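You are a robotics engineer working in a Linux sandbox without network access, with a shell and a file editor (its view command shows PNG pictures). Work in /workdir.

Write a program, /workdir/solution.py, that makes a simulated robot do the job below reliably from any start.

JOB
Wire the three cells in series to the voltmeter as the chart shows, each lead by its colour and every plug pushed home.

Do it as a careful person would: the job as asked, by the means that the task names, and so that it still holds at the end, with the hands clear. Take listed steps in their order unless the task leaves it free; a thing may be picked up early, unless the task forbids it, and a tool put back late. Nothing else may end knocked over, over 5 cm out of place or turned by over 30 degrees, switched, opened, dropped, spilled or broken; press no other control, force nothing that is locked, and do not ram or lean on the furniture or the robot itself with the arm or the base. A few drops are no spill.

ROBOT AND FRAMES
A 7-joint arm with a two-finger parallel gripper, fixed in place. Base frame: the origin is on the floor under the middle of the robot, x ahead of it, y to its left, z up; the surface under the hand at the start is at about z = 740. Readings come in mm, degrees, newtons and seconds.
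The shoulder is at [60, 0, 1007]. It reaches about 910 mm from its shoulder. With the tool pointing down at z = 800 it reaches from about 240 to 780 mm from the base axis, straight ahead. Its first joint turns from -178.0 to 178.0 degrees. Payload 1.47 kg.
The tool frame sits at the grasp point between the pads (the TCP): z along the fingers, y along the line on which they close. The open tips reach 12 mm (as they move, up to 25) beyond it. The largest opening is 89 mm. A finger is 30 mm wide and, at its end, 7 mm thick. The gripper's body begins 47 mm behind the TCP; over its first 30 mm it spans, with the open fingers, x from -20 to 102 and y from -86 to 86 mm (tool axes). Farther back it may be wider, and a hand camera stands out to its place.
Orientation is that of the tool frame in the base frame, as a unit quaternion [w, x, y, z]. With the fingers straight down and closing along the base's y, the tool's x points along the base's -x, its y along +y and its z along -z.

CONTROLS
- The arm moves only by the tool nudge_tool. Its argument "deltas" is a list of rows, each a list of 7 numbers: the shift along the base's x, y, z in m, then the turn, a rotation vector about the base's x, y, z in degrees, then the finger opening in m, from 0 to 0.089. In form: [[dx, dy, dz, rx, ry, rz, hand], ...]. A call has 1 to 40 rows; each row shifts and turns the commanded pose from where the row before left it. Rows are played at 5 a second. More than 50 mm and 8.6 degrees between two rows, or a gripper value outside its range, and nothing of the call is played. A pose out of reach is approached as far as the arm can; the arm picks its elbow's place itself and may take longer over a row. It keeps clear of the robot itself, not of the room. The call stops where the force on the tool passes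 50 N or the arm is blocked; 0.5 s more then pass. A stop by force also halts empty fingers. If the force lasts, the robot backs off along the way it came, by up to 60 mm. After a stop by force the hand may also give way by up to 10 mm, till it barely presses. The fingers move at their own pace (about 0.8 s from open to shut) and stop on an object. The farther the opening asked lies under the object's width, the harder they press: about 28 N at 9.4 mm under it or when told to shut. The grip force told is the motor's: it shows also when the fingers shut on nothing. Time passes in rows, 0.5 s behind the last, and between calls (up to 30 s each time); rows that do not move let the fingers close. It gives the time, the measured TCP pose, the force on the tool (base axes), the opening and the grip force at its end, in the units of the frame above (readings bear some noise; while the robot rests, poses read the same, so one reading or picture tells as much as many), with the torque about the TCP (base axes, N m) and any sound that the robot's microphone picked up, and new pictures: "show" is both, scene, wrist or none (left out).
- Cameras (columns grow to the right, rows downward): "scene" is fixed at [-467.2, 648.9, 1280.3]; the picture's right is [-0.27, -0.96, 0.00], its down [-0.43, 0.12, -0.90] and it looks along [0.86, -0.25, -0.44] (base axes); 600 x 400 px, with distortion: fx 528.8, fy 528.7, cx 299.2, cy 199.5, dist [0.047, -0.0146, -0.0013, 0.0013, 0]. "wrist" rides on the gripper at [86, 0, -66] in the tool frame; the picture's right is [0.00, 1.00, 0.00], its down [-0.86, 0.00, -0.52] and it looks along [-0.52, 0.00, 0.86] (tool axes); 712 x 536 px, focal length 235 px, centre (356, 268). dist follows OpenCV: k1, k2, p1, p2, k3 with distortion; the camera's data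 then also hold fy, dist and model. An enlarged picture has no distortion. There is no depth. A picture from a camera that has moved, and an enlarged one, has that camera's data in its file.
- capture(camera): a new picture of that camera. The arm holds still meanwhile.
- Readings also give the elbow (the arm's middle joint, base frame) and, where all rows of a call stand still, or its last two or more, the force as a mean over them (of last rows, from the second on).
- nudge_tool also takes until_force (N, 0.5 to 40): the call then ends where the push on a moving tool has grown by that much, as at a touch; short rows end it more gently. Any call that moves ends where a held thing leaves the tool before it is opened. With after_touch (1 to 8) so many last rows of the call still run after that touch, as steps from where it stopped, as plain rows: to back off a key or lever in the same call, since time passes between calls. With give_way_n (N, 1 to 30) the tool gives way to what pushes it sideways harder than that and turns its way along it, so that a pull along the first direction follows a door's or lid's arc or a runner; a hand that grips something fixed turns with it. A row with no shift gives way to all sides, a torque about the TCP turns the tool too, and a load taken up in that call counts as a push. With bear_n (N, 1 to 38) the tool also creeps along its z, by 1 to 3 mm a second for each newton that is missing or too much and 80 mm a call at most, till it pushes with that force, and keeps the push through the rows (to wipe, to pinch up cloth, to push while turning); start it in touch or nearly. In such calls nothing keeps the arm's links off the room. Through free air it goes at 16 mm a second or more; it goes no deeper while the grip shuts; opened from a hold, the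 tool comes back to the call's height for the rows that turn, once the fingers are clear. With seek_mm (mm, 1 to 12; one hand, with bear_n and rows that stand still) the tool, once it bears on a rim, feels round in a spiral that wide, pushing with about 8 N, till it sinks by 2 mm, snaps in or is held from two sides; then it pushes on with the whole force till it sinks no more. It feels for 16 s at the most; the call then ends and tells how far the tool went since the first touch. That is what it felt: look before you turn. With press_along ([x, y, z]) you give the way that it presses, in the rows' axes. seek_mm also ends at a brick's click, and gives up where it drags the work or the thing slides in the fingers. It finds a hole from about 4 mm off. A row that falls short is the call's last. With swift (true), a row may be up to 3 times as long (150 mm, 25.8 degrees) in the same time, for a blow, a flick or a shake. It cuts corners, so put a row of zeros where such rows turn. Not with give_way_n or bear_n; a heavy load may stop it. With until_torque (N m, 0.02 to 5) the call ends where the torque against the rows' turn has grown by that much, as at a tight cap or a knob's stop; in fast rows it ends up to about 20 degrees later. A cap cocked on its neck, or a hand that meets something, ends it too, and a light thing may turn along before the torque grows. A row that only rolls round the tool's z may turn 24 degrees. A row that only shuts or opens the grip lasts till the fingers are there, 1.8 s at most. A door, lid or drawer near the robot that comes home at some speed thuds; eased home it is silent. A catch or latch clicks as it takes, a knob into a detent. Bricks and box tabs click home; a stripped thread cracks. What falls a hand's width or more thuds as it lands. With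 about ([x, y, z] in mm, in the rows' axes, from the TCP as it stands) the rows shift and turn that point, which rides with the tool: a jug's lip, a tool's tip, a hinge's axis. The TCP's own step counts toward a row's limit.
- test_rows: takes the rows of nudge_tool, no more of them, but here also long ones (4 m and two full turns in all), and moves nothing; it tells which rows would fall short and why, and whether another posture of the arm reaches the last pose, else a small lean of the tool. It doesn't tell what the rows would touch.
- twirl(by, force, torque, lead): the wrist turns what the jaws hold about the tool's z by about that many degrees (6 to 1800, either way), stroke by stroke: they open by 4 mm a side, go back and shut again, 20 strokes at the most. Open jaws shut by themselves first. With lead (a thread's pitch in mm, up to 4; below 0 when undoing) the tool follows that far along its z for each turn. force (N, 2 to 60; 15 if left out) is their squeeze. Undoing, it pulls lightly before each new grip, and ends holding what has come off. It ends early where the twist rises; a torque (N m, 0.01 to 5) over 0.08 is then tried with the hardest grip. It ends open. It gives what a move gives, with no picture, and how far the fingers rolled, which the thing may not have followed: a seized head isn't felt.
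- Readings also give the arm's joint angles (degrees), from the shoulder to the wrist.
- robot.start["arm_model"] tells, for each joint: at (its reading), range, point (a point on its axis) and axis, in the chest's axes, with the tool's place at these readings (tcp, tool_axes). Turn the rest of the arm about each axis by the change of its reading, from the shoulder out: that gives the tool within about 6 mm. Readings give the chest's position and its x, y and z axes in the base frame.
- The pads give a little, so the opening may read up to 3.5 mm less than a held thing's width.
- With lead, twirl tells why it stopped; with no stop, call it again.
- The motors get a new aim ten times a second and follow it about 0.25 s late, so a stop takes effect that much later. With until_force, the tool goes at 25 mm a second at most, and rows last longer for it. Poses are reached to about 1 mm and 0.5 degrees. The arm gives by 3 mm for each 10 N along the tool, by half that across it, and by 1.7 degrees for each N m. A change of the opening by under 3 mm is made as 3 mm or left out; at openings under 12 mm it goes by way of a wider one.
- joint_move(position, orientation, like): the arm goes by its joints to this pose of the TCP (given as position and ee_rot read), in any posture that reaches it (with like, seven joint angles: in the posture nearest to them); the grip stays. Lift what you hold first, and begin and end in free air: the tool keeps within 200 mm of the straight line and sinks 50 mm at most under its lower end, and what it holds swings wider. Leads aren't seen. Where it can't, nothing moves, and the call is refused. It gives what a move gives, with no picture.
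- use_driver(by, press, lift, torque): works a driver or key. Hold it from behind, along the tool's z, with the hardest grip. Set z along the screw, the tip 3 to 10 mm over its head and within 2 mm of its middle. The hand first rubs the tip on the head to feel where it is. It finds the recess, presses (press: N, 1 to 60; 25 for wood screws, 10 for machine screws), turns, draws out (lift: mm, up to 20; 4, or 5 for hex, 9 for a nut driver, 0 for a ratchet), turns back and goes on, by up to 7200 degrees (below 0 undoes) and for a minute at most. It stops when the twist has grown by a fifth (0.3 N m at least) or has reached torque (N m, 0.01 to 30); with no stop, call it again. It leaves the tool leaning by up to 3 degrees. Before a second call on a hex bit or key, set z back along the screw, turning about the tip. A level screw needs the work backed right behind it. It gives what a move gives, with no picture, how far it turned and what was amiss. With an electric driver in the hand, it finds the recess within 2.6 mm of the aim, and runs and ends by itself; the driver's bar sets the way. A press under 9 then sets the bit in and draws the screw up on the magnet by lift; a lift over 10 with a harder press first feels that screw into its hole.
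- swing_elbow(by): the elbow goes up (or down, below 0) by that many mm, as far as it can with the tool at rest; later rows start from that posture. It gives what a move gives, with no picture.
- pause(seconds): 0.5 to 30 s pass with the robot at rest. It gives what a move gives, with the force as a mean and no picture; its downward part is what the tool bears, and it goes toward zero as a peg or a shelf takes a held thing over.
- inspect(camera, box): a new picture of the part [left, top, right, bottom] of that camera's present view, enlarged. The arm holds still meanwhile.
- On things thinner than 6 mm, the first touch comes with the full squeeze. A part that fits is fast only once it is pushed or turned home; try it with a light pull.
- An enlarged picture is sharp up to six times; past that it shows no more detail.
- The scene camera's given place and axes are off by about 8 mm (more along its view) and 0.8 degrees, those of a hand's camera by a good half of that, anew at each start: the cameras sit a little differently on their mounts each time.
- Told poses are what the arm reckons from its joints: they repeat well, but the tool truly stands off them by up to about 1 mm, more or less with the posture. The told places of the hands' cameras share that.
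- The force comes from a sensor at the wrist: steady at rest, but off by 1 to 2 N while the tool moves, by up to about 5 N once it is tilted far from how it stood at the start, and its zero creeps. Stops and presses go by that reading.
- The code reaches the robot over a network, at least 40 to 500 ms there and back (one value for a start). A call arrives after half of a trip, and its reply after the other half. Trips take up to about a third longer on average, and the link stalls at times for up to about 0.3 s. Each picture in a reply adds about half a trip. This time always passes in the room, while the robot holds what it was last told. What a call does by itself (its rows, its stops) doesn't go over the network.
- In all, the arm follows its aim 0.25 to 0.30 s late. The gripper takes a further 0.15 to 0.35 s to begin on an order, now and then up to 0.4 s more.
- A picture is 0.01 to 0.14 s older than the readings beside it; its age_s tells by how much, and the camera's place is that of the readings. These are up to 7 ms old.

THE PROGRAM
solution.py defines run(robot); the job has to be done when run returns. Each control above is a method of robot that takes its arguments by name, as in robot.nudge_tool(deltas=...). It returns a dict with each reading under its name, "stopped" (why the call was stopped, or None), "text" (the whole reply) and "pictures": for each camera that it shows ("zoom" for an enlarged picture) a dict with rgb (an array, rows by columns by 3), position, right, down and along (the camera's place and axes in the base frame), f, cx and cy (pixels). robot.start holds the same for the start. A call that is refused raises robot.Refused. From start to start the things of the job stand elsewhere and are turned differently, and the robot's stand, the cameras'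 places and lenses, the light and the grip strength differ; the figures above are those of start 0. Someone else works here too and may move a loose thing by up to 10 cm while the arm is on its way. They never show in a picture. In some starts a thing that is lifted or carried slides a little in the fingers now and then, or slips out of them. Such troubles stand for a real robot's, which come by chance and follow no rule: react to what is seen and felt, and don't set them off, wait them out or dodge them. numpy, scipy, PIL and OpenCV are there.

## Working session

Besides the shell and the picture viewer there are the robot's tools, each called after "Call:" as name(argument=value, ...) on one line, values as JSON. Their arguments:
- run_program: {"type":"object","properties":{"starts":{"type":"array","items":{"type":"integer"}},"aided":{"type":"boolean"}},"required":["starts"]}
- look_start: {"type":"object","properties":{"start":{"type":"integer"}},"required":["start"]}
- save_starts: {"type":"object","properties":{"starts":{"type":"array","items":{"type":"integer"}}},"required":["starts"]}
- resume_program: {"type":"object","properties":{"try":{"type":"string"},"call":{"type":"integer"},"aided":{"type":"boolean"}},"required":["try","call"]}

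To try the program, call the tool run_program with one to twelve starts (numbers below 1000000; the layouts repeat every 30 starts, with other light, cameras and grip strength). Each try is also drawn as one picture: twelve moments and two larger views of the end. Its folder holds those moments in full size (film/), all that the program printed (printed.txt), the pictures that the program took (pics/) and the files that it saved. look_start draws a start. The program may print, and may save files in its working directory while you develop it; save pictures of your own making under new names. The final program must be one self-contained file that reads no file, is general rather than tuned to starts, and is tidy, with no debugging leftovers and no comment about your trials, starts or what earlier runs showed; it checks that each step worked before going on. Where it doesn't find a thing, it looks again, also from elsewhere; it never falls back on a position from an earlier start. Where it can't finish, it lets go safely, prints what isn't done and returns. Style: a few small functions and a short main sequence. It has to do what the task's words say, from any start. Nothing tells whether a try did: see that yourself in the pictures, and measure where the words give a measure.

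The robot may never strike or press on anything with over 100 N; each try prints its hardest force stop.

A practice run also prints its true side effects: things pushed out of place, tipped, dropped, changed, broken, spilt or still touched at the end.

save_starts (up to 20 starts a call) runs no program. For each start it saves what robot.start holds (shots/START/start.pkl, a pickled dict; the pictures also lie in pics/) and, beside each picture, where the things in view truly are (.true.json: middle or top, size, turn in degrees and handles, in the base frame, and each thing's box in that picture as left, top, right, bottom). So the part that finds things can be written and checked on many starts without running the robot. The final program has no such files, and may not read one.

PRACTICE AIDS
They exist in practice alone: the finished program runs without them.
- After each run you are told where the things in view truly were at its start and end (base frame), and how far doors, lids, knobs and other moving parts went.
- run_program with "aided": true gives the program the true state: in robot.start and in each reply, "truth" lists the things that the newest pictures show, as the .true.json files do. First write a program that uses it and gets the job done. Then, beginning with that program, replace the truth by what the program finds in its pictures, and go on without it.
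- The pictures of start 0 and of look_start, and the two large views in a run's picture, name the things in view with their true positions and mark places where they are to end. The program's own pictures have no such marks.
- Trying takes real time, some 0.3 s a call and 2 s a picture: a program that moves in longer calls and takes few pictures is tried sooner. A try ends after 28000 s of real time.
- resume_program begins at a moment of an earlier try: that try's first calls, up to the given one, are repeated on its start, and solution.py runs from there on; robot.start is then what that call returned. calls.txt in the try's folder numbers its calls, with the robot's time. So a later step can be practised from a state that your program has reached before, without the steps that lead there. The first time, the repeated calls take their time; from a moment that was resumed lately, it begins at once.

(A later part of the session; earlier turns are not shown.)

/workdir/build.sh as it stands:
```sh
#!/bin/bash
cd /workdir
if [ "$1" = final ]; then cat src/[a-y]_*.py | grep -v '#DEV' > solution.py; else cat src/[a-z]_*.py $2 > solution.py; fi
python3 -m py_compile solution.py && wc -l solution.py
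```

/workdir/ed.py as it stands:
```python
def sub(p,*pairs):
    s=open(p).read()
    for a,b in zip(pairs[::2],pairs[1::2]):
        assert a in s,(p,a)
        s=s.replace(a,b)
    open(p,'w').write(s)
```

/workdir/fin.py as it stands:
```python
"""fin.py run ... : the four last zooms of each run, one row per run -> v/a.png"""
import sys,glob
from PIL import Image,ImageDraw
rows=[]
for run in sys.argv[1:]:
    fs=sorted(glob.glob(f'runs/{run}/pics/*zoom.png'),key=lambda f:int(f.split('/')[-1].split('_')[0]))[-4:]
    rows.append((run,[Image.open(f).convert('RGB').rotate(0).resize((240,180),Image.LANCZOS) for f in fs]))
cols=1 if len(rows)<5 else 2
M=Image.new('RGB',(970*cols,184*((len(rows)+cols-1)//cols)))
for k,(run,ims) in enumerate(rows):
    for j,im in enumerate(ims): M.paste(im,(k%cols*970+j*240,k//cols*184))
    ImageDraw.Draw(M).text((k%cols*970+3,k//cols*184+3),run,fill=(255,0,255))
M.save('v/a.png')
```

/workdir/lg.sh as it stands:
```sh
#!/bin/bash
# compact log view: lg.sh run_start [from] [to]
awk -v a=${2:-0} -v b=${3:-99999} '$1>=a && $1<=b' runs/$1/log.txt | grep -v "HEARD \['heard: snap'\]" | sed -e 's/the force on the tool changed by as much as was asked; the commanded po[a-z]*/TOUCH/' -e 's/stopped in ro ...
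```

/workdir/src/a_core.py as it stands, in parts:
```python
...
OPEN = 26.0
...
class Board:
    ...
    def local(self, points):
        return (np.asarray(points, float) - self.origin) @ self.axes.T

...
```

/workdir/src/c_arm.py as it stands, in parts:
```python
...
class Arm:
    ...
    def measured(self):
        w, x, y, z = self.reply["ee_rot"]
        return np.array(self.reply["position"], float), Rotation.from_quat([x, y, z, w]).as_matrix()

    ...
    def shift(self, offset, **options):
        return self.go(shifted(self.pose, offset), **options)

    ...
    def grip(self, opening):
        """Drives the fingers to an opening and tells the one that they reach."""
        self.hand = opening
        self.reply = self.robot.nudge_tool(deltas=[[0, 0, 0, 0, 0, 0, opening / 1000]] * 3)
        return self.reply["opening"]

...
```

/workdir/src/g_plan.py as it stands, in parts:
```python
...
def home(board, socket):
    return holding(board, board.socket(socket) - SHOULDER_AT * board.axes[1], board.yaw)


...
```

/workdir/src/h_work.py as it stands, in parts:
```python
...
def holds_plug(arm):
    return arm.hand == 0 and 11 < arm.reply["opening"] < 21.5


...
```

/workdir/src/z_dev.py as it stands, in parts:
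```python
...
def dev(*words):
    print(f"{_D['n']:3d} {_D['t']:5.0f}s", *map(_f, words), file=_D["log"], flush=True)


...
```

```bash
cd /workdir && W=330 ./lg.sh 041_start327 26 74; sed -n 30,70p runs/041_start327/calls.txt | tr '\n' ';'; echo; W=230 ./lg.sh 041_start327 154 260 | grep -v swing
```

```text
 26 31s SURVEY 2 9 bla(-186,59,-9) 0.70 bla(465,-49,-10) 0.73 blu(-5,-101,-20) 0.67 blu(108,-140,-21) 0.62 red(162,-77,-36) 0.69 red(260,-147,-37) 0.67 yel(394,-73,-10) 0.71 yel(512,-95,-11) 0.66
 26 31s opts COM:s+-5.9 Cu1:l+-5.8 Zn2:l+-5.8 V+:s-1.2 Cu3:s-1.9 Cu2:s-12.3 Zn3:s-13.4 Zn1:s-36.1
 26 31s TASK black [465. -49.] side 1 -> COM seat cost -5.90 grip 0.04
 27 35s swing like [22 -5 -1 119 9 52 148] got [25 -5 -4 119 8 52 148] 
 30 40s hover 0.85 roll 0 [-0.3 1.1 0. ] 0.75 clutter 0.00
 33 46s grip 13.90 [0.5, -0.1, 0.5] [-2. -0. -1.4]
 33 46s bring side 1
 37 54s held black edge -0.1 pin 3.9 fill 70 fit 0.85 p 2.1 reach 0.0 y -0.2 z 2.7 true None None o 13.90 J [28 11 -10 126 0 47 153]
 40 59s hole COM -0.29 -0.14 0.78
 41 60s aim [-0.4 6.1 0.4]
 42 63s poke [-0.1 -8.6 0.1] [-0.4 -7.7 2.8]
 43 65s move row 7: TOUCH left [23.7 22.1 1.6] F [-2.3, -2.3, 1.1] J [23 21 -1 123 15 24 144] o 13.90 
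 43 65s push 22 [488.8 -33.1 67.3] [0. -3.3 1.1] False
 44 68s move row 10: TOUCH left [19.8 19.7 0.6] F [-1.5, -1.2, 1.0] J [23 21 -2 122 15 25 144] o 13.90 
 44 68s push 32 [488.7 -31.1 66.7] [-0.2 -1.9 1. ] False
 48 74s held black edge -0.3 pin 4.0 fill 69 fit 0.85 p 2.4 reach 0.0 y -0.7 z 2.6 true None None o 13.90 J [26 11 -8 127 -1 46 153]
 51 80s hole COM -0.06 0.06 0.77
 52 81s aim [0.1 6.1 -0.6]
 53 84s move row 10: TOUCH left [1.7 2.4 0.6] F [2.4, 1.2, -3.1] J [23 20 -1 125 18 22 141] o 13.90 
 53 84s poke [-0.1 -7.8 1. ] [0.8 2.5 -3.1]
 54 86s move row 9: TOUCH left [18.1 18.5 -0.1] F [0.4, -0.5, -0.4] J [24 21 -2 124 17 22 142] o 13.90 
 54 86s push 22 [488.8 -32.8 66.1] [0.6 -0.1 -0.4] False
 55 89s move row 11: TOUCH left [19.3 19.2 -0.1] F [-1.8, -1.3, 1.3] J [24 22 -3 122 16 24 143] o 13.90 
 55 89s push 32 [488.7 -30.1 66.2] [-0.4 -2.2 1.3] False
 59 96s held black edge -0.8 pin 4.2 fill 66 fit 0.85 p 3.1 reach 0.0 y -0.3 z 2.3 true None None o 13.90 J [28 12 -10 126 0 47 154]
 62 101s hole COM -0.39 -0.30 0.79
 63 102s aim [0.9 5.7 0.3]
 64 105s poke [-0.5 -10.2 1.8] [1.1 -2.5 -0.8]
 65 107s move row 8: TOUCH left [18.9 20.1 1.7] F [-1.9, -2.5, -1.0] J [26 22 -4 121 15 26 145] o 13.90 
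 65 107s push 22 [488.6 -30.2 67.5] [0.4 -3.1 -1. ] False
 66 109s move row 10: the force on the tool passed its limit at 50 N (the readings are from a left [16.8 17. -0.8] F [-0.4, -1.1, 0.7] J [26 22 -4 120 15 26 145] o 13.90 
 66 109s push 32 [488.7 -24.1 68.3] [0.5 -1.1 0.7] True
 69 124s swing like [17 4 0 103 0 73 -28] got [18 4 -1 103 0 73 -28] 
 72 128s swing like [77 9 0 97 0 74 32] got [77 9 0 97 0 74 32] 
 74 130s SURVEY 2 8 bla(-186,59,-7) 0.69 blu(-5,-101,-20) 0.68 blu(108,-141,-20) 0.61 red(162,-77,-36) 0.69 red(260,-147,-37) 0.66 yel(394,-73,-9) 0.71 yel(512,-95,-12) 0.66
 74 130s opts Cu1:l+-5.6 Zn2:l+-4.9 V+:s-1.3 Cu3:s-1.9 Cu2:s-12.3 Zn3:s-13.4 Zn1:s-36.2
 74 130s TASK yellow [394. -73.] side 1 -> Cu1 lay cost -5.63 grip 0.28
30 39.9 s inspect;31 42.0 s nudge_tool;32 44.2 s nudge_tool;33 46.0 s nudge_tool;34 49.4 s nudge_tool;35 52.7 s nudge_tool;36 53.8 s pause;37 53.9 s inspect;38 57.7 s nudge_tool;39 58.8 s pause;40 58.9 s inspect;41 60.2 s nudge_tool;42 62.8 s nudge_tool;43 64.8 s nudge_tool;44 67.5 s nudge_tool;45 69.5 s nudge_tool;46 73.4 s nudge_tool;47 74.5 s pause;48 74.6 s inspect;49 78.4 s nudge_tool;50 79.5 s pause;51 79.6 s inspect;52 80.9 s nudge_tool;53 83.5 s nudge_tool;54 86.0 s nudge_tool;55 88.8 s nudge_tool;56 90.9 s nudge_tool;57 94.8 s nudge_tool;58 95.9 s pause;59 96.0 s inspect;60 99.8 s nudge_tool;61 100.9 s pause;62 101.0 s inspect;63 102.3 s nudge_tool;64 104.7 s nudge_tool;65 106.8 s nudge_tool;66 109.4 s nudge_tool;67 111.0 s nudge_tool;68 119.6 s nudge_tool;69 124.0 s joint_move;70 125.0 s pause;
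154 381s grip 13.90 [0.3, 0.1, 0.4] [0.1 -0.1 0.3]
154 381s bring side -1
154 381s SPREAD 280 -1
160 429s held blue edge -2.8 pin 4.0 fill 54 fit 0.85 p 1.3 reach 0.0 y -0.4 z -0.1 true None None o 13.90 J [62 4 -6 135 2 45 -170]
163 434s hole Cu2 -0.13 -0.06 0.90
164 435s aim [0.1 5.5 0.3]
165 438s move row 9: TOUCH left [1.9 2.1 -0.1] F [2.4, 1.6, -1.1] J [64 15 -8 133 -3 18 -167] o 13.90 
165 438s poke [-0. -8.6 1.3] [0.6 2.8 -1.1]
166 440s move row 9: TOUCH left [19.2 19. -0.4] F [1.4, 0.1, -0.3] J [63 15 -8 132 -3 19 -167] o 13.90 
166 440s push 22 [193.2 -32.8 69.4] [0.9 1.1 -0.3] False
167 444s move row 15: TOUCH left [12.6 12.8 3.1] F [-1.3, -3.5, 2.0] J [60 18 -6 128 -1 21 -168] o 13.90 
167 444s push 32 [193.4 -20.8 66.3] [1.6 -3.4 2. ] False
171 451s held blue edge -5.2 pin 5.8 fill 34 fit 0.85 p 7.6 reach 0.0 y -0.6 z -0.8 true None None o 13.90 J [60 5 -3 135 2 45 -170]
171 451s LAY [160. -107. 30.5] 0.00
181 480s SURVEY 2 6 bla(-186,59,-7) 0.69 blu(162,-101,1) 0.70 blu(288,-92,-3) 0.72 yel(577,-92,-0) 0.69 yel(670,-87,14) 0.72
181 480s opts Cu2:s-0.5 Zn3:s-1.3 Zn2:s+12.1 Cu1:s+12.2 Zn1:s-24.1
181 480s TASK blue [162. -101.] side -1 -> Cu2 seat cost 0.50 grip 0.00
185 488s hover 0.90 roll 0 [1.2 1.2 0. ] -1.86 clutter 0.38
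188 495s grip 13.90 [0.4, 0.0, 0.5] [0.2 -0.2 0.2]
189 496s bring side -1
189 496s SPREAD 280 -1
194 536s held blue edge -6.4 pin 1.6 fill 37 fit 0.75 p -9.9 reach 0.0 y -0.1 z -6.7 true None None o 13.90 J [61 4 -5 135 2 45 -171]
197 541s hole Cu2 -0.25 0.04 0.87
198 542s aim [-0.5 6. -0.2]
199 545s poke [0.1 -10.6 0.7] [0.4 -2.3 -0.8]
200 548s move row 10: TOUCH left [16.2 16.2 0. ] F [-0.4, -0.9, 0.0] J [61 15 -8 138 -22 3 -151] o 13.90 
200 548s push 22 [193.6 -30.6 67.9] [0.4 -0.9 0. ] True
208 568s SURVEY 2 5 bla(-186,59,-7) 0.70 blu(283,-103,3) 0.70 yel(577,-92,-1) 0.69 yel(670,-87,13) 0.72
208 568s opts Zn3:s+1.6 Zn2:s+12.1 Cu1:s+12.2 Zn1:s-24.2
208 568s TASK blue [283. -103.] side 1 -> Zn3 seat cost 1.63 grip 0.78
212 578s hover 0.87 roll 0 [2.4 1.6 0. ] -1.73 clutter 1.40
215 584s grip 13.90 [0.3, 0.1, 0.5] [0.2 -0.2 -0.8]
215 584s bring side 1
219 590s held blue edge -2.3 pin 3.4 fill 49 fit 0.85 p -0.9 reach 0.0 y -0.1 z -0.2 true None None o 13.90 J [41 3 4 137 -2 45 170]
222 595s hole Zn3 -0.15 -0.42 0.73
223 596s aim [-0.2 5.4 -0.8]
224 598s move row 6: TOUCH left [8.1 7.8 1.1] F [-1.0, -0.9, 0.9] J [55 13 -9 136 6 16 175] o 13.90 
224 598s poke [0.1 -0.6 0.5] [-0.1 -1.3 0.9]
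228 604s held blue edge -1.4 pin 4.5 fill 60 fit 0.85 p 3.9 reach -0.6 y -0.5 z 2.0 true None None o 13.90 J [55 3 -10 137 -1 45 169]
231 610s hole Zn3 -0.25 -0.44 0.73
232 611s aim [0.3 6. -0.7]
233 613s move row 9: TOUCH left [3.6 4.2 -0.7] F [0.4, 0.3, 0.3] J [60 15 -14 131 8 24 174] o 13.90 
233 613s poke [-0.3 -6.2 -1.1] [0.1 0.5 0.3]
234 615s move row 7: TOUCH left [20.1 20.2 0.3] F [-1.0, -1.2, 0.7] J [59 15 -14 130 9 25 173] o 13.90 
234 615s push 22 [279.8 -34.6 71.5] [0.1 -1.6 0.7] False
235 619s move row 15: TOUCH left [12.8 12.3 3.7] F [0.0, 0.0, 0.7] J [59 18 -14 127 9 27 174] o 13.90 
235 619s push 32 [279.4 -22.4 67.8] [0. 0. 0.7] False
239 626s held blue edge -3.4 pin 4.4 fill 42 fit 0.84 p 2.5 reach -0.6 y -0.7 z -0.3 true None None o 13.90 J [60 3 -15 137 0 45 168]
242 631s hole Zn3 -0.29 -0.31 0.72
243 633s aim [-0.1 5.9 1.6]
244 635s move row 9: TOUCH left [5. 4.4 0.9] F [0.1, 0.0, 0.0] J [58 14 -13 132 8 22 174] o 13.90 
244 635s poke [0.1 -5.8 1.2] [0.1 0.1 0. ]
245 638s move row 13: TOUCH left [11.8 12.6 3.9] F [0.1, -0.2, -0.1] J [58 17 -13 128 8 25 174] o 13.90 
245 638s push 22 [279.7 -24.1 67.3] [0.2 -0.1 -0.1] False
246 641s move row 8: TOUCH left [19.8 19.8 -0.4] F [-0.3, 0.0, 1.1] J [58 18 -13 127 8 26 174] o 13.90 
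246 641s push 32 [279.7 -22.1 67.7] [-0.2 -0.2 1.1] False
250 648s held blue edge -3.9 pin 5.9 fill 37 fit 0.81 p 8.4 reach -0.6 y -0.8 z 0.8 true None None o 13.90 J [59 3 -14 138 0 44 168]
250 648s LAY [260. -157. 30.5] 17.88
252 655s move row 9: TOUCH left [0.1 -0.2 -0.1] F [0.2, -0.3, 0.9] J [66 5 -12 156 44 4 128] o 13.90 
260 677s SURVEY 2 6 bla(-186,59,-7) 0.70 blu(261,-144,-6) 0.67 yel(577,-92,-1) 0.70 yel(670,-87,14) 0.71
260 677s opts Zn3:s+2.7 Zn2:s+12.1 Cu1:s+12.1 Zn1:s-24.2
260 677s TASK blue [261. -144.] side 1 -> Zn3 seat cost 2.72 grip 0.11
```

```bash
cd /workdir && grep " cal " runs/041_start327/log.txt | cut -c1-200; for r in runs/0{33,36,37,41}_*; do echo -n "${r#runs/}: "; grep -E " push [0-9]" $r/log.txt | awk '{printf "%s%s ", $4, ($NF=="True"?"+":"-")}' | sed 's/22+ /./g'; echo -n " |"; grep -E " grip [0-9]" $r/log.txt | head -1 | awk '{print $4}'; done | grep -v ": \.\.\.\.\.\.\.\. |"; cat runs/0{33,36,37,41}_*/log.txt | grep -E " push [0-9]" | awk '{print $4,$NF}' | sort | uniq -c;  cat runs/0{33,36,37,41}_*/log.txt | grep -E " poke " | wc -l
```

```text
 19    20s cal [243.3 577.8  45.    0.3  -0.5  -0.6   2.4  -0.2  -8.8] [7, 5, 3, 4, 3] 0.09
 19    20s cal [243.3 577.9  45.    0.3  -0.5  -0.6   2.3  -0.2  -8.8] [7, 6, 3, 4, 3] 0.14
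033_start181: .22- 32- 22- 32+ ..22- 32+ ... |yellow
033_start183: .......22- 32- . |yellow
033_start185: ......22- 32- .. |yellow
033_start229: ....... |yellow
036_start193: .....22- 32+ .. |yellow
036_start195: 22- 32- 22- 32+ ....... |yellow
036_start289: ...22- 32+ .... |yellow
037_start201: .....22- 32- 22- 32+ .. |yellow
037_start207: ......22- 32+ . |black
041_start327: 22- 32- 22- 32- 22- 32+ ..22- 32- .22- 32- 22- 32- 22- 32+ ... |black
041_start333: ...22- 32+ 22- 32+ ... |yellow
041_start334: .....22- 32+ .. |black
     22 22 False
    371 22 True
     10 32 False
     12 32 True
422
```

```bash
cd /workdir && W=200 ./lg.sh 041_start327 94 147 | grep -E "held|hole|aim|poke|push"; echo; W=200 ./lg.sh 041_start327 260 400 | grep -E "held|hole|aim|poke|push"; echo; W=200 ./lg.sh 041_start334 0 400 | grep -E "held|poke|push"
```

```text
108 281s held red edge -3.2 pin 3.5 fill 49 fit 0.85 p -0.9 reach 0.0 y -0.5 z -1.1 true None None o 13.90 J [2 8 22 131 -7 46 164]
111 286s hole V+ -0.31 0.03 0.80
112 287s aim [0.2 5.8 0. ]
113 290s poke [-0.5 -10.9 1.5] [1.1 -2.8 -1.7]
114 292s push 22 [434.8 -25.9 69.3] [0.4 -0.9 -2.2] True
133 334s held red edge -4.2 pin 4.0 fill 49 fit 0.85 p 0.7 reach 0.0 y -0.3 z -1.6 true None None o 13.90 J [40 4 -3 136 -1 45 169]
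136 338s hole Cu3 -0.15 -0.35 0.89
137 340s aim [-0.3 6.4 -0.2]
138 342s poke [0.1 -11.3 0.5] [-0.7 -4.5 1.6]
139 345s push 22 [333.4 -26.3 70.4] [-0.3 -1. -0.6] True

272 702s held blue edge -6.5 pin 2.4 fill 37 fit 0.75 p -6.9 reach 0.0 y -0.2 z -5.9 true None None o 13.90 J [-53 -30 96 134 37 54 141]
275 707s hole Zn3 -0.25 -0.30 0.74
276 709s aim [0.1 6.3 0.8]
277 711s poke [-0.2 -11.7 0.8] [0.7 -2.7 0.9]
278 713s push 22 [279.7 -31.7 69.4] [0.2 3.3 -1.2] False
279 716s push 32 [280. -23.2 67.9] [0.4 -2.8 1.5] True
301 810s held yellow edge -1.5 pin 4.8 fill 63 fit 0.85 p 5.0 reach 0.0 y -0.4 z 2.2 true None None o 13.90 J [39 8 25 132 -3 46 -160]
304 815s hole Zn2 -0.24 -0.51 0.74
305 816s aim [-0. 6.5 -0.1]
306 819s poke [-0.2 -10.5 0.3] [0.7 -3.4 0.3]
307 821s push 22 [139.3 -25.6 69.6] [0.6 -1.1 -0.6] True
327 863s held yellow edge -2.3 pin 4.4 fill 58 fit 0.79 p 3.2 reach 0.0 y -1.6 z 0.9 true None None o 13.90 J [65 13 8 124 1 48 -152]
330 868s hole Cu1 -0.05 -0.36 0.88
331 870s aim [0.5 6.1 -0.3]
332 872s poke [0.1 0. -0.3] [0.2 -0.2 0.6]
336 878s held yellow edge -1.9 pin 3.2 fill 61 fit 0.85 p -1.6 reach 0.0 y -0.5 z -0.0 true None None o 13.90 J [65 12 8 125 1 47 -152]
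339 883s hole Cu1 -0.27 -0.06 0.88
340 885s aim [0.1 6.4 -0.6]
341 887s poke [-0.2 -10.2 0.2] [0.6 -3.6 -0.1]
342 890s push 22 [53.4 -26.6 67.7] [0.4 0.3 -2.8] True
361 944s held black edge -1.5 pin 3.2 fill 63 fit 0.85 p -1.4 reach 0.0 y -0.5 z 0.4 true None None o 13.90 J [73 17 6 118 2 48 -147]
364 949s hole Zn1 -0.08 -0.26 0.73
365 950s aim [0. 6. -0.1]
366 953s poke [-0.1 -9.4 -0. ] [0.8 -7. 3. ]
367 956s push 22 [-0.5 -28.2 68.4] [0.1 -1.1 -0.4] True

 37 56s held black edge -3.1 pin 3.9 fill 54 fit 0.85 p 0.3 reach 0.0 y 0.1 z -0.5 true None None o 14.00 J [62 28 7 102 -2 55 -155]
 42 65s poke [-0.3 -10.3 0.9] [0.7 -3.5 0.4]
 43 68s push 22 [0.3 -27.2 69.2] [0.2 -1.3 -0.8] True
 83 225s held red edge -4.8 pin 4.2 fill 46 fit 0.85 p 0.8 reach 0.0 y 0.3 z -2.1 true None None o 14.00 J [28 26 -5 104 0 54 158]
 88 234s poke [0.1 -10. 0.2] [-0.1 -4.5 2.1]
 89 236s push 22 [436. -27.5 70.4] [0.2 -1.2 0.4] True
108 277s held red edge -3.8 pin 4.2 fill 51 fit 0.85 p 1.2 reach 0.0 y 0.5 z -1.0 true None None o 14.00 J [40 22 -6 112 2 52 167]
113 286s poke [0.4 -10.8 0.7] [-0.8 -2.8 -0.7]
114 289s push 22 [334.9 -26.4 69.4] [-0.6 0. -2.2] True
134 361s held blue edge -3.1 pin 4.0 fill 51 fit 0.85 p 0.6 reach 0.0 y 0.4 z -0.4 true None None o 14.00 J [40 20 -1 113 -1 52 169]
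139 370s poke [0. -10.5 0.6] [-1.5 -4.7 2.2]
140 373s push 22 [280.6 -26.3 68.6] [-1.6 -1.8 0.7] True
159 416s held blue edge -1.8 pin 3.8 fill 60 fit 0.85 p 0.4 reach 0.0 y 0.3 z 0.8 true None None o 14.00 J [28 21 22 114 -8 52 -163]
164 425s poke [-0.2 -9.5 0.1] [0.1 -6.6 3.2]
165 427s push 22 [194.4 -28. 68.2] [-0.3 0.6 -0.5] True
186 515s held yellow edge -5.2 pin 1.4 fill 44 fit 0.70 p -10.9 reach 0.0 y 0.6 z -5.6 true None None o 14.00 J [31 29 38 107 -19 55 -148]
191 524s poke [-0.1 -11.1 0.8] [0.3 -2. 0.6]
192 526s push 22 [54.1 -34.7 66.2] [-0.1 -0.9 0.7] False
193 529s push 32 [54.5 -23.2 64.1] [1.3 -2.8 0.4] True
212 570s held yellow edge -1.9 pin 3.6 fill 61 fit 0.85 p -0.5 reach 0.0 y 0.3 z 0.4 true None None o 14.00 J [40 21 16 113 -6 52 -164]
217 580s poke [0.2 -9.7 0.8] [-0.6 -4.7 1.9]
218 582s push 22 [140.6 -27.7 68.1] [-0.9 -2.8 0.5] True
237 632s held black edge -3.2 pin 3.8 fill 54 fit 0.85 p -0.1 reach 0.0 y 0.5 z -0.8 true None None o 14.00 J [23 30 -6 98 1 56 153]
242 641s poke [0.2 -10.5 0.9] [-1.6 -3.7 0.2]
243 644s push 22 [489.8 -26.8 68.4] [-0.7 -0.7 -0.6] True
```

```bash
cd /workdir && for r in runs/0{33,36,37,41}_*; do grep -B3 -E " push 22 .*False" $r/log.txt | grep -E "poke|push" | sed "s|^|${r#runs/} |" | awk '/poke/{p=$0; sub(/.*poke/,"",p)} /push 22/{print $0, p}' | sed 's/  */ /g' | cut -c1-130; done; cat > solution.py <<'E'
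import numpy as np
def run(robot):
    d = np.array([1, 1, 0]) / 2 ** 0.5
    p0 = np.array(robot.start["position"])
    robot.nudge_tool(deltas=[[0, 0, 0, 0, 0, 0, 0.026]] * 3)
    r = robot.nudge_tool(deltas=[[0, 0, 0, 0, 0, 0, 0]] * 3)
    print("o", r["opening"], r["wrist_force"], "snap" in r["text"])
    for _ in range(2):
        r = robot.nudge_tool(deltas=[[*(0.002 * d), 0, 0, 0, 0]] * 15, until_force=22)
        print("snap" in r["text"], round(float((r["position"] - p0) @ d), 1), (r["stopped"] or "")[:50])
        if "snap" in r["text"]:
            break
E
```

```text
033_start181 89 250s push 22 [435.6 -33.5 68.9] [-0.6 -0.4 -0.6] False [-0.2 -6.2 0.7] [ 0.2 2.2 -1.6]
033_start181 100 271s push 22 [435.2 -27.2 69.9] [ 0.3 -1.3 -3.7] False [ -0.1 -10.9 2. ] [ 0.3 -2.5 -2.6]
033_start181 180 521s push 22 [ 53.6 -28.8 67.6] [ 0.1 0.6 -0.3] False [ -0.4 -10.2 0.5] [ 0.8 -4.6 1.2]
033_start183 394 1054s push 22 [489.2 -35.2 68.9] [-0.6 -2. 1.1] False [ 0.2 -4.8 -0.8] [ 0.8 6.3 -2.8]
033_start185 234 735s push 22 [ -0.5 -33.2 69. ] [0.4 1.3 0.4] False [-0.4 -6.3 0.4] [ 0.2 2.5 -0.8]
036_start193 201 553s push 22 [139.7 -31.7 70.5] [-0.7 2.1 -2.3] False [ -0. -10.1 0.8] [-0.4 -4.2 1. ]
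036_start195 87 291s push 22 [335. -35.9 68.5] [ 0.3 -1.1 -0.8] False [ -0.3 -10.3 0.9] [ 0.2 -3.9 -0.7]
036_start195 98 312s push 22 [335.4 -35.1 68.2] [-0.1 -1.3 -0.9] False [ -0.1 -11. 0.7] [ 0.2 -2.8 -2.7]
036_start289 142 410s push 22 [193.4 -26.6 69.7] [ 0.2 -3.7 -1.1] False [-0.7 -9.6 2. ] [ 0.3 -4. -1.6]
037_start201 232 663s push 22 [140. -35.7 65.9] [ 0.5 -1.6 -0.4] False [-0.1 -7.6 1. ] [-0.1 2.2 -1.2]
037_start201 243 682s push 22 [140.5 -34.1 66.4] [ 0.1 -1.3 -0.7] False [ 0. -11.2 0.8] [ 0.1 -3.1 -1.5]
037_start207 220 619s push 22 [ 54.1 -37. 70.4] [-0.8 -0.6 -0.3] False [ 0.6 -6.8 -0.3] [-1.1 0.1 -0.1]
041_start327 43 65s push 22 [488.8 -33.1 67.3] [ 0. -3.3 1.1] False [-0.1 -8.6 0.1] [-0.4 -7.7 2.8]
041_start327 54 86s push 22 [488.8 -32.8 66.1] [ 0.6 -0.1 -0.4] False [-0.1 -7.8 1. ] [ 0.8 2.5 -3.1]
041_start327 65 107s push 22 [488.6 -30.2 67.5] [ 0.4 -3.1 -1. ] False [ -0.5 -10.2 1.8] [ 1.1 -2.5 -0.8]
041_start327 166 440s push 22 [193.2 -32.8 69.4] [ 0.9 1.1 -0.3] False [-0. -8.6 1.3] [ 0.6 2.8 -1.1]
041_start327 234 615s push 22 [279.8 -34.6 71.5] [ 0.1 -1.6 0.7] False [-0.3 -6.2 -1.1] [0.1 0.5 0.3]
041_start327 245 638s push 22 [279.7 -24.1 67.3] [ 0.2 -0.1 -0.1] False [ 0.1 -5.8 1.2] [0.1 0.1 0. ]
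041_start327 278 713s push 22 [279.7 -31.7 69.4] [ 0.2 3.3 -1.2] False [ -0.2 -11.7 0.8] [ 0.7 -2.7 0.9]
041_start333 260 662s push 22 [192.6 -29.6 71.9] [ 1.9 -1.3 0.1] False [ 0. -9.9 0.8] [ 1.4 -3.2 0.9]
041_start333 288 768s push 22 [139.8 -31.8 72.1] [ 0.9 3.5 -3.6] False [ -0.4 -10.4 1. ] [ 1.3 -2.3 0.2]
041_start334 192 526s push 22 [ 54.1 -34.7 66.2] [-0.1 -0.9 0.7] False [ -0.1 -11.1 0.8] [ 0.3 -2. 0.6]
```

Call:
resume_program(try="041_start327", call=43)

```text
start 327: the program ran to its end; ended at 70 s after 3 calls; force stops 0; side effects: black test lead b is still touched; picture: runs/042_start327/film.png
truly, at the start (base frame, mm): yellow test lead middle [437.0, 153.0, 743.0]; yellow banana plug middle [470.0, 248.0, 747.0], turned -56.0 degrees; yellow banana plug middle [538.0, 149.0, 747.0], turned -56.0 degrees; blue test lead middle [122.0, 422.0, 743.0]; blue banana plug middle [169.0, 511.0, 747.0], turned -64.0 degrees; blue banana plug middle [221.0, 403.0, 747.0], turned -64.0 degrees; red test lead middle [233.0, 336.0, 743.0]; red banana plug middle [303.0, 409.0, 747.0], turned -80.0 degrees; red banana plug middle [323.0, 290.0, 747.0], turned -80.0 degrees; black test lead middle [278.0, 432.0, 743.0]; black banana plug middle [152.0, 752.0, 747.0], turned -54.0 degrees; black banana plug middle [536.0, 215.0, 747.0], turned -54.0 degrees
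truly, at the end (base frame, mm): yellow test lead middle [437.0, 153.0, 743.0]; yellow banana plug middle [470.0, 248.0, 747.0], turned -56.0 degrees; yellow banana plug middle [538.0, 149.0, 747.0], turned -56.0 degrees; blue test lead middle [122.0, 422.0, 743.0]; blue banana plug middle [169.0, 511.0, 747.0], turned -64.0 degrees; blue banana plug middle [221.0, 403.0, 747.0], turned -64.0 degrees; red test lead middle [233.0, 336.0, 743.0]; red banana plug middle [303.0, 409.0, 747.0], turned -80.0 degrees; red banana plug middle [323.0, 290.0, 747.0], turned -80.0 degrees; black test lead middle [291.0, 418.0, 747.0]; black banana plug middle [152.0, 752.0, 747.0], turned -54.0 degrees; black banana plug middle [582.0, 225.0, 786.0], turned -45.0 degrees; wiring chart middle [525.0, 623.0, 873.0], turned -44.0 degrees
o 13.9 [0.2, -0.2, 0.0] False
True 5.5 stopped in row 9: the force on the tool changed by
```

Call:
resume_program(try="041_start327", call=54)

```text
start 327: the program ran to its end; ended at 92 s after 3 calls; force stops 0; side effects: black test lead b is still touched; picture: runs/043_start327/film.png
truly, at the start (base frame, mm): yellow test lead middle [437.0, 153.0, 743.0]; yellow banana plug middle [470.0, 248.0, 747.0], turned -56.0 degrees; yellow banana plug middle [538.0, 149.0, 747.0], turned -56.0 degrees; blue test lead middle [122.0, 422.0, 743.0]; blue banana plug middle [169.0, 511.0, 747.0], turned -64.0 degrees; blue banana plug middle [221.0, 403.0, 747.0], turned -64.0 degrees; red test lead middle [233.0, 336.0, 743.0]; red banana plug middle [303.0, 409.0, 747.0], turned -80.0 degrees; red banana plug middle [323.0, 290.0, 747.0], turned -80.0 degrees; black test lead middle [278.0, 432.0, 743.0]; black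 banana plug middle [152.0, 752.0, 747.0], turned -54.0 degrees; black banana plug middle [536.0, 215.0, 747.0], turned -54.0 degrees
truly, at the end (base frame, mm): yellow test lead middle [437.0, 153.0, 743.0]; yellow banana plug middle [470.0, 248.0, 747.0], turned -56.0 degrees; yellow banana plug middle [538.0, 149.0, 747.0], turned -56.0 degrees; blue test lead middle [122.0, 422.0, 743.0]; blue banana plug middle [169.0, 511.0, 747.0], turned -64.0 degrees; blue banana plug middle [221.0, 403.0, 747.0], turned -64.0 degrees; red test lead middle [233.0, 336.0, 743.0]; red banana plug middle [303.0, 409.0, 747.0], turned -80.0 degrees; red banana plug middle [323.0, 290.0, 747.0], turned -80.0 degrees; black test lead middle [291.0, 418.0, 747.0]; black banana plug middle [152.0, 752.0, 747.0], turned -54.0 degrees; black banana plug middle [582.0, 225.0, 786.0], turned -45.0 degrees; wiring chart middle [525.0, 623.0, 873.0], turned -44.0 degrees
o 13.9 [0.5, -0.5, 0.1] False
True 6.3 stopped in row 9: the force on the tool changed by
```

Call:
resume_program(try="041_start327", call=166)

```text
start 327: the program ran to its end; ended at 447 s after 4 calls; force stops 1, the hardest at 50 N; side effects: blue test lead a is still touched; picture: runs/044_start327/film.png
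truly, at the start (base frame, mm): yellow test lead middle [437.0, 153.0, 743.0]; yellow banana plug middle [470.0, 248.0, 747.0], turned -56.0 degrees; yellow banana plug middle [538.0, 149.0, 747.0], turned -56.0 degrees; blue test lead middle [122.0, 422.0, 743.0]; blue banana plug middle [169.0, 511.0, 747.0], turned -64.0 degrees; blue banana plug middle [221.0, 403.0, 747.0], turned -64.0 degrees; red test lead middle [233.0, 336.0, 743.0]; red banana plug middle [303.0, 409.0, 747.0], turned -80.0 degrees; red banana plug middle [323.0, 290.0, 747.0], turned -80.0 degrees; black test lead middle [278.0, 432.0, 743.0]; black banana plug middle [152.0, 752.0, 747.0], turned -54.0 degrees; black banana plug middle [536.0, 215.0, 747.0], turned -54.0 degrees
truly, at the end (base frame, mm): yellow test lead middle [567.0, 14.0, 744.0]; yellow banana plug middle [586.0, 107.0, 748.0], turned -47.0 degrees; yellow banana plug middle [653.0, 45.0, 747.0], turned -31.0 degrees; blue test lead middle [311.0, 335.0, 755.0]; blue banana plug middle [373.0, 434.0, 786.0], turned -45.0 degrees; blue banana plug middle [382.0, 311.0, 747.0], turned -54.0 degrees; red test lead middle [454.0, 244.0, 764.0]; red banana plug middle [472.0, 335.0, 786.0], turned -45.0 degrees; red banana plug middle [543.0, 263.0, 786.0], turned -45.0 degrees; black test lead middle [292.0, 413.0, 747.0]; black banana plug middle [152.0, 752.0, 747.0], turned -54.0 degrees; wiring chart middle [525.0, 623.0, 873.0], turned -44.0 degrees
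o 13.9 [0.6, 0.0, 0.5] False
False 1.1 stopped in row 6: the force on the tool changed by
False 1.1 stopped in row 6: the force on the tool changed by
```

Call:
resume_program(try="041_start327", call=234)

```text
start 327: the program ran to its end; ended at 621 s after 4 calls; force stops 0; side effects: none; picture: runs/045_start327/film.png
truly, at the start (base frame, mm): yellow test lead middle [437.0, 153.0, 743.0]; yellow banana plug middle [470.0, 248.0, 747.0], turned -56.0 degrees; yellow banana plug middle [538.0, 149.0, 747.0], turned -56.0 degrees; blue test lead middle [122.0, 422.0, 743.0]; blue banana plug middle [169.0, 511.0, 747.0], turned -64.0 degrees; blue banana plug middle [221.0, 403.0, 747.0], turned -64.0 degrees; red test lead middle [233.0, 336.0, 743.0]; red banana plug middle [303.0, 409.0, 747.0], turned -80.0 degrees; red banana plug middle [323.0, 290.0, 747.0], turned -80.0 degrees; black test lead middle [278.0, 432.0, 743.0]; black banana plug middle [152.0, 752.0, 747.0], turned -54.0 degrees; black banana plug middle [536.0, 215.0, 747.0], turned -54.0 degrees
truly, at the end (base frame, mm): yellow test lead middle [567.0, 14.0, 744.0]; yellow banana plug middle [586.0, 107.0, 748.0], turned -47.0 degrees; yellow banana plug middle [653.0, 45.0, 747.0], turned -31.0 degrees; blue test lead middle [309.0, 335.0, 754.0]; blue banana plug middle [369.0, 430.0, 786.0], turned -45.0 degrees; blue banana plug middle [385.0, 316.0, 747.0], turned -56.0 degrees; red test lead middle [454.0, 244.0, 764.0]; red banana plug middle [472.0, 335.0, 786.0], turned -45.0 degrees; red banana plug middle [543.0, 263.0, 786.0], turned -45.0 degrees; black test lead middle [291.0, 413.0, 747.0]; black banana plug middle [152.0, 752.0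, 747.0], turned -54.0 degrees; black banana plug middle [581.0, 225.0, 786.0], turned -45.0 degrees; wiring chart middle [525.0, 623.0, 873.0], turned -44.0 degrees
o 0.0 [-2.7, -1.9, 0.7] False
False 0.1 stopped in row 6: the force on the tool changed by
False 0.1 stopped in row 6: the force on the tool changed by
```

```bash
cd /workdir && sed -i 's|    p0 = np.array|    print("before", "snap" in robot.start["text"])\n    p0 = np.array|' solution.py
```

```text
(no output)
```

Call:
resume_program(try="033_start181", call=89)

```text
start 181: the program ran to its end; ended at 255 s after 3 calls; force stops 0; side effects: red test lead b is still touched; picture: runs/046_start181/film.png
truly, at the start (base frame, mm): yellow test lead middle [453.0, 289.0, 744.0]; yellow banana plug middle [472.0, 388.0, 747.0], turned -46.0 degrees; yellow banana plug middle [552.0, 301.0, 747.0], turned -47.0 degrees; blue test lead middle [228.0, 487.0, 743.0]; blue banana plug middle [273.0, 575.0, 747.0], turned -65.0 degrees; blue banana plug middle [328.0, 470.0, 747.0], turned -64.0 degrees; red test lead middle [485.0, 274.0, 743.0]; red banana plug middle [503.0, 373.0, 747.0], turned -47.0 degrees; red banana plug middle [585.0, 286.0, 747.0], turned -46.0 degrees; black test lead middle [398.0, 297.0, 742.0]; black banana plug middle [253.0, 616.0, 747.0], turned -44.0 degrees; black banana plug middle [730.0, 161.0, 747.0], turned -46.0 degrees
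truly, at the end (base frame, mm): yellow banana plug middle [171.0, 672.0, 747.0], turned -30.0 degrees; blue test lead middle [228.0, 487.0, 743.0]; blue banana plug middle [273.0, 575.0, 747.0], turned -65.0 degrees; blue banana plug middle [328.0, 470.0, 747.0], turned -64.0 degrees; red test lead middle [558.0, 281.0, 764.0]; red banana plug middle [578.0, 370.0, 786.0], turned -45.0 degrees; red banana plug middle [649.0, 299.0, 786.0], turned -45.0 degrees; black test lead middle [398.0, 297.0, 742.0]; black banana plug middle [253.0, 616.0, 747.0], turned -44.0 degrees; black banana plug middle [730.0, 161.0, 747.0], turned -46.0 degrees; wiring chart middle [719.0, 570.0, 873.0], turned -42.0 degrees
before False
o 14.0 [-0.2, 0.1, -0.2] False
True 6.2 stopped in row 9: the force on the tool changed by
```

Call:
resume_program(try="036_start195", call=87)

```text
start 195: the program ran to its end; ended at 298 s after 3 calls; force stops 0; side effects: red test lead a is still touched; picture: runs/047_start195/film.png
truly, at the start (base frame, mm): yellow test lead middle [532.0, 130.0, 743.0]; yellow banana plug middle [606.0, 199.0, 747.0], turned -84.0 degrees; yellow banana plug middle [619.0, 79.0, 747.0], turned -84.0 degrees; blue test lead middle [282.0, 325.0, 746.0]; blue banana plug middle [327.0, 417.0, 747.0], turned -61.0 degrees; blue banana plug middle [379.0, 310.0, 747.0], turned -61.0 degrees; red test lead middle [504.0, 282.0, 743.0]; red banana plug middle [481.0, 380.0, 747.0], turned -23.0 degrees; red banana plug middle [592.0, 332.0, 747.0], turned -23.0 degrees; black test lead middle [413.0, 188.0, 742.0]; black banana plug middle [281.0, 519.0, 747.0], turned -46.0 degrees; black banana plug middle [737.0, 43.0, 747.0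], turned -46.0 degrees
truly, at the end (base frame, mm): yellow test lead middle [163.0, 558.0, 744.0]; yellow banana plug middle [249.0, 586.0, 747.0], turned -32.0 degrees; blue test lead middle [282.0, 325.0, 746.0]; blue banana plug middle [327.0, 417.0, 747.0], turned -61.0 degrees; blue banana plug middle [379.0, 310.0, 747.0], turned -61.0 degrees; red test lead middle [590.0, 199.0, 754.0]; red banana plug middle [649.0, 299.0, 786.0], turned -45.0 degrees; red banana plug middle [666.0, 168.0, 747.0], turned -59.0 degrees; black test lead middle [413.0, 188.0, 742.0]; black banana plug middle [281.0, 519.0, 747.0], turned -46.0 degrees; black banana plug middle [737.0, 43.0, 747.0], turned -46.0 degrees; wiring chart middle [754.0, 576.0, 873.0], turned -43.0 degrees
before False
o 14.0 [-0.2, -0.3, 0.0] False
True 5.6 stopped in row 9: the force on the tool changed by
```

Call:
resume_program(try="036_start195", call=98)

```text
start 195: the program ran to its end; ended at 318 s after 3 calls; force stops 0; side effects: red test lead a is still touched; picture: runs/048_start195/film.png
truly, at the start (base frame, mm): yellow test lead middle [532.0, 130.0, 743.0]; yellow banana plug middle [606.0, 199.0, 747.0], turned -84.0 degrees; yellow banana plug middle [619.0, 79.0, 747.0], turned -84.0 degrees; blue test lead middle [282.0, 325.0, 746.0]; blue banana plug middle [327.0, 417.0, 747.0], turned -61.0 degrees; blue banana plug middle [379.0, 310.0, 747.0], turned -61.0 degrees; red test lead middle [504.0, 282.0, 743.0]; red banana plug middle [481.0, 380.0, 747.0], turned -23.0 degrees; red banana plug middle [592.0, 332.0, 747.0], turned -23.0 degrees; black test lead middle [413.0, 188.0, 742.0]; black banana plug middle [281.0, 519.0,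 747.0], turned -46.0 degrees; black banana plug middle [737.0, 43.0, 747.0], turned -46.0 degrees
truly, at the end (base frame, mm): yellow test lead middle [163.0, 558.0, 744.0]; yellow banana plug middle [249.0, 586.0, 747.0], turned -32.0 degrees; blue test lead middle [282.0, 325.0, 746.0]; blue banana plug middle [327.0, 417.0, 747.0], turned -61.0 degrees; blue banana plug middle [379.0, 310.0, 747.0], turned -61.0 degrees; red test lead middle [593.0, 198.0, 754.0]; red banana plug middle [649.0, 299.0, 786.0], turned -45.0 degrees; red banana plug middle [671.0, 167.0, 747.0], turned -59.0 degrees; black test lead middle [413.0, 188.0, 742.0]; black banana plug middle [281.0, 519.0, 747.0], turned -46.0 degrees; black banana plug middle [737.0, 43.0, 747.0], turned -46.0 degrees; wiring chart middle [754.0, 576.0, 873.0], turned -43.0 degrees
before False
o 14.0 [-0.6, -0.4, 0.0] False
True 4.7 stopped in row 9: the force on the tool changed by
```

```bash
cd /workdir && grep -n -A12 "^def push_home" src/h_work.py; grep -n "SNAG = \|until_force=30" src/h_work.py
```

```text
199:def push_home(arm, board):
200-    """Pushes the held plug in, harder if need be, and tells whether it snapped home."""
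201-    for force in (22, 32):
202-        arm.shift(30 * board.axes[1], step=2, until_force=force)
203-        dev("push", force, board.local(arm.measured()[0]), arm.reply["wrist_force"] @ board.axes.T, "snap" in arm.reply["text"])  #DEV
204-        if "snap" in arm.reply["text"]:
205-            return True
206-    return False
207-
208-
209-def line_up(arm, board, plug, side, reach):
210-    """Brings the held plug's pin before its socket. Gives the pin's tip in the tool frame, or None."""
211-    there = carry(arm, arm.eased(board.pose(SOCKETS[plug.socket], -135, 92, 0, -5), side, 168))
6:SNAG = 7.0  # pull in N at which a carried lead counts as caught
261:        arm.shift((gap + 18) * board.axes[1], step=2, until_force=30)
```

```bash
cd /workdir && python3 - <<'E'
from ed import sub
s=open('src/h_work.py').read()
a=s.index('def push_home'); b=s.index('def line_up')
s=s[:a]+'''def push(arm, board):
    """Pushes the held plug in and tells whether it snapped home."""
    arm.shift(32 * board.axes[1], step=2, until_force=22)
    dev("push 22", board.local(arm.measured()[0]), arm.reply["wrist_force"] @ board.axes.T, "snap" in arm.reply["text"])  #DEV
    return "snap" in arm.reply["text"]


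def push_home(arm, board):
    """Tells whether the plug went home. One that binds is let go, so that it straightens, and pushed again."""
    if push(arm, board):
        return True
    arm.grip(OPEN)
    arm.grip(0)
    return holds_plug(arm) and push(arm, board)


'''+s[b:]
s=s.replace("arm.shift((gap + 18) * board.axes[1], step=2, until_force=30)","push(arm, board)")
open('src/h_work.py','w').write(s)
E
W=200 ./lg.sh 041_start333 73 245 | grep -v swing | grep -v SURVEY; python3 fin.py 041_start409 041_start331 040_start318
```

```text
 73 203s opts V+:s+1.2 Zn3:s+12.6 Cu2:s-13.1 Zn2:s+24.1 Cu1:s+24.2 Zn1:s-39.0 COM:k+41.7 COM:s-inf COM:f-inf
 73 203s TASK red [444. -84.] side 1 -> V+ seat cost 1.16 grip 1.05
 77 212s hover 0.86 roll 0 [4.1 -0.5 0. ] 1.25 clutter 1.61
 80 218s grip 14.30 [0.4, 0.1, -0.1] [-0.4 0.2 -0.4]
 80 218s bring side 1
 84 225s held red edge -2.7 pin 5.8 fill 56 fit 0.85 p 9.0 reach 0.0 y -0.4 z 2.0 true None None o 14.30 J [39 19 -19 117 5 50 153]
 84 225s LAY [420. -157. 30.5] 0.00
 86 231s move row 9: TOUCH left [0.3 0.3 -0.9] F [1.0, -0.1, 0.9] J [31 16 -8 139 34 14 126] o 14.30 
 94 253s opts V+:s+0.7 Zn3:s+12.6 Cu2:s-13.0 Zn2:s+24.1 Cu1:s+24.2 Zn1:s-39.1 Zn1:k-41.2 COM:k+41.7 Zn1:f-inf COM:s-inf COM:f-inf
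 94 253s TASK red [422. -144.] side 1 -> V+ seat cost 0.66 grip 0.55
 98 262s hover 0.84 roll 45 [1. -0.1 2.9] -1.00 clutter 0.12
101 269s grip 15.50 [0.9, -0.1, 0.9] [0.1 0.8 0.2]
101 269s bring side 1
105 275s held red edge -5.5 pin 1.1 fill 41 fit 0.69 p -11.4 reach 0.0 y -2.3 z -6.2 true None None o 15.20 J [35 18 -14 117 3 50 154]
105 275s LAY [380. -157. 30.5] 0.00
107 282s move row 9: TOUCH left [-0.4 -0.5 -3.9] F [0.3, 0.4, 0.0] J [32 13 -4 143 30 11 134] o 14.90 
115 304s opts V+:s+0.6 Zn3:s+12.6 Cu2:s-13.1 Zn2:s+24.2 Cu1:s+24.3 Zn1:s-39.1 Zn1:k-41.2 COM:k+41.7 Zn1:f-inf COM:s-inf COM:f-inf
115 304s TASK red [385. -139.] side 1 -> V+ seat cost 0.56 grip 0.48
119 314s hover 0.82 roll 45 [0.2 -0.9 2.9] -0.49 clutter 0.07
122 320s grip 15.20 [1.0, -0.4, 1.4] [0.2 0. -0.3]
122 320s bring side 1
126 327s held red edge -3.9 pin 4.4 fill 50 fit 0.77 p 2.7 reach 0.0 y -2.8 z -0.9 true None None o 15.20 J [27 18 -6 116 0 50 157]
129 332s hole V+ -0.09 -0.57 0.78
130 334s aim [0.3 5.5 0.1]
131 336s poke [-0.5 -9.3 0.9] [0.7 -7.1 3.2]
132 339s move row 12: TOUCH left [14.3 18.2 2.5] F [2.2, 1.0, -0.5] J [27 30 -3 107 9 34 152] o 14.30 
132 339s push 22 [434.7 -24.5 70.1] [0.8 2.3 -0.5] True
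140 359s opts Zn3:s+0.6 Cu2:s-1.1 Zn2:s+12.1 Cu1:s+12.3 Zn1:s-27.2 Zn1:k-29.2 COM:k+29.7 Zn1:f-inf COM:s-inf COM:f-inf
140 359s TASK blue [237. -138.] side 1 -> Zn3 seat cost 0.63 grip 0.26
144 368s hover 0.91 roll 0 [1.3 0.8 0. ] 0.99 clutter 0.26
147 375s grip 13.90 [0.6, 0.0, 1.1] [-1. 0.5 -0.5]
148 376s bring side 1
148 376s SPREAD 194 1
153 414s held blue edge -2.5 pin 3.7 fill 55 fit 0.85 p 0.4 reach 0.0 y 0.0 z -0.1 true None None o 13.90 J [36 12 3 125 -2 48 170]
156 419s hole Zn3 -0.18 -0.42 0.74
157 420s aim [-0.4 5.8 -0.1]
158 423s poke [-0.3 -10.3 1.1] [1.2 -3.7 -0.2]
159 425s move row 9: TOUCH left [16.6 16.1 0.2] F [-1.4, -3.6, 0.6] J [45 23 -5 121 8 22 169] o 13.90 
159 425s push 22 [280. -27.3 68.9] [1.6 -3.5 0.6] True
167 446s opts Cu2:s-1.0 Zn2:s+12.2 Cu1:s+12.3 Zn1:s-27.0 Zn1:k-29.2 COM:k+29.7 Zn1:f-inf COM:s-inf COM:f-inf
167 446s TASK blue [180. -99.] side -1 -> Cu2 seat cost 1.00 grip 0.68
171 456s hover 0.87 roll 0 [2. 1.3 0. ] -3.23 clutter 1.46
173 461s move row 8: TOUCH left [-0.1 -0.2 0.1] F [0.0, -0.1, 1.5] J [47 16 3 140 -16 9 -158] o 26.00 
174 463s grip 16.40 [-0.8, -0.5, 4.5] [-0.2 0.7 1.1]
174 463s bring side -1
178 470s held blue edge -5.6 pin 1.5 fill 38 fit 0.66 p -9.7 reach 0.0 y 2.2 z -5.9 true None None o 15.50 J [40 12 9 126 -1 48 -167]
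181 475s hole Cu2 -0.02 -0.54 0.78
182 477s aim [0. 5.4 0.3]
183 479s move row 6: TOUCH left [10.6 9.9 1.2] F [0.3, -0.5, 1.0] J [44 18 2 134 -19 3 -160] o 15.20 
183 479s poke [0.6 2.6 2.2] [0.6 -0.1 1. ]
187 485s held blue edge -5.6 pin 1.0 fill 40 fit 0.69 p -11.4 reach 2.6 y 0.6 z -6.4 true None None o 15.20 J [33 11 16 126 -3 47 -166]
187 485s LAY [160. -157. 30.5] -5.71
189 491s move row 9: TOUCH left [-1. 0.2 -4.2] F [0.6, -0.4, 1.4] J [39 11 11 147 -34 9 -136] o 15.20 
197 513s opts Cu2:s+1.2 Zn2:s+12.2 Cu1:s+12.3 Zn1:s-27.1 Zn1:k-29.2 COM:k+29.7 Zn1:f-inf COM:s-inf COM:f-inf
197 513s TASK blue [160. -138.] side 1 -> Cu2 seat cost 1.25 grip 0.56
201 523s hover 0.85 roll 45 [1.9 1. 2.9] 1.12 clutter 0.53
204 529s grip 1.20 [-0.5, -4.0, 12.5] [1.2 0.9 4.9]
212 550s opts Cu2:s+4.1 Cu2:k+5.2 Zn3:s+7.1 Zn2:s+12.1 Cu1:s+12.3 Zn1:s-27.0 COM:k+29.7 Cu2:f-inf COM:s-inf COM:f-inf
212 550s TASK blue [158. -137.] side 1 -> Cu2 seat cost 4.07 grip 0.87
216 559s hover 0.88 roll 45 [2.4 0.7 2.9] 0.47 clutter 0.71
219 565s grip 0.30 [0.2, -3.1, 12.2] [2. 0.4 5.4]
227 586s opts Cu2:k+5.2 Cu2:s+6.6 Zn3:s+7.1 Zn2:s+12.1 Cu1:s+12.3 Zn1:s-27.3 Zn1:k-29.2 COM:k+29.7 Cu2:f-inf Zn1:f-inf COM:s-inf COM:f-inf
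227 586s TASK blue [158. -135.] cord side 1 -> Cu2 lay cost 5.17 grip 0.16
232 600s grip 3.10 [0.4, -0.5, 1.1] [0.5 -1. -0.7]
232 600s bring side 1
233 602s LAY [260. -140. 29.] 48.99
243 629s opts Cu2:s+1.4 Zn2:s+12.1 Cu1:s+12.3 Zn1:s-27.2 Zn1:k-29.2 COM:k+29.7 Zn1:f-inf COM:s-inf COM:f-inf
243 629s TASK blue [212. -114.] side 1 -> Cu2 seat cost 1.39 grip 0.69
```

View /workdir/v/a.png

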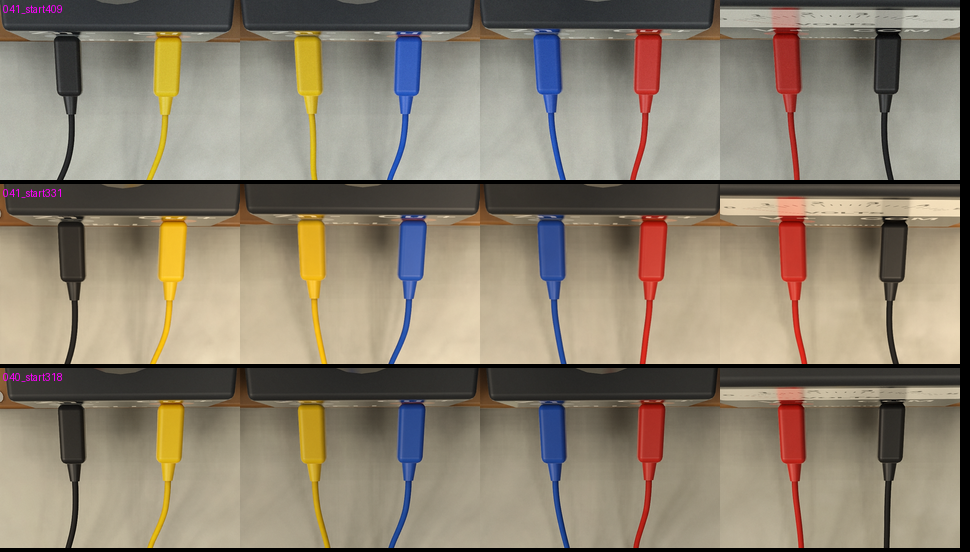

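```bash
cd /workdir && ./build.sh final && grep -c -i "\bdev" solution.py; awk 'length>120' solution.py | wc -l; python3 -c "import solution"
```

```text
1206 solution.py
0
0
```

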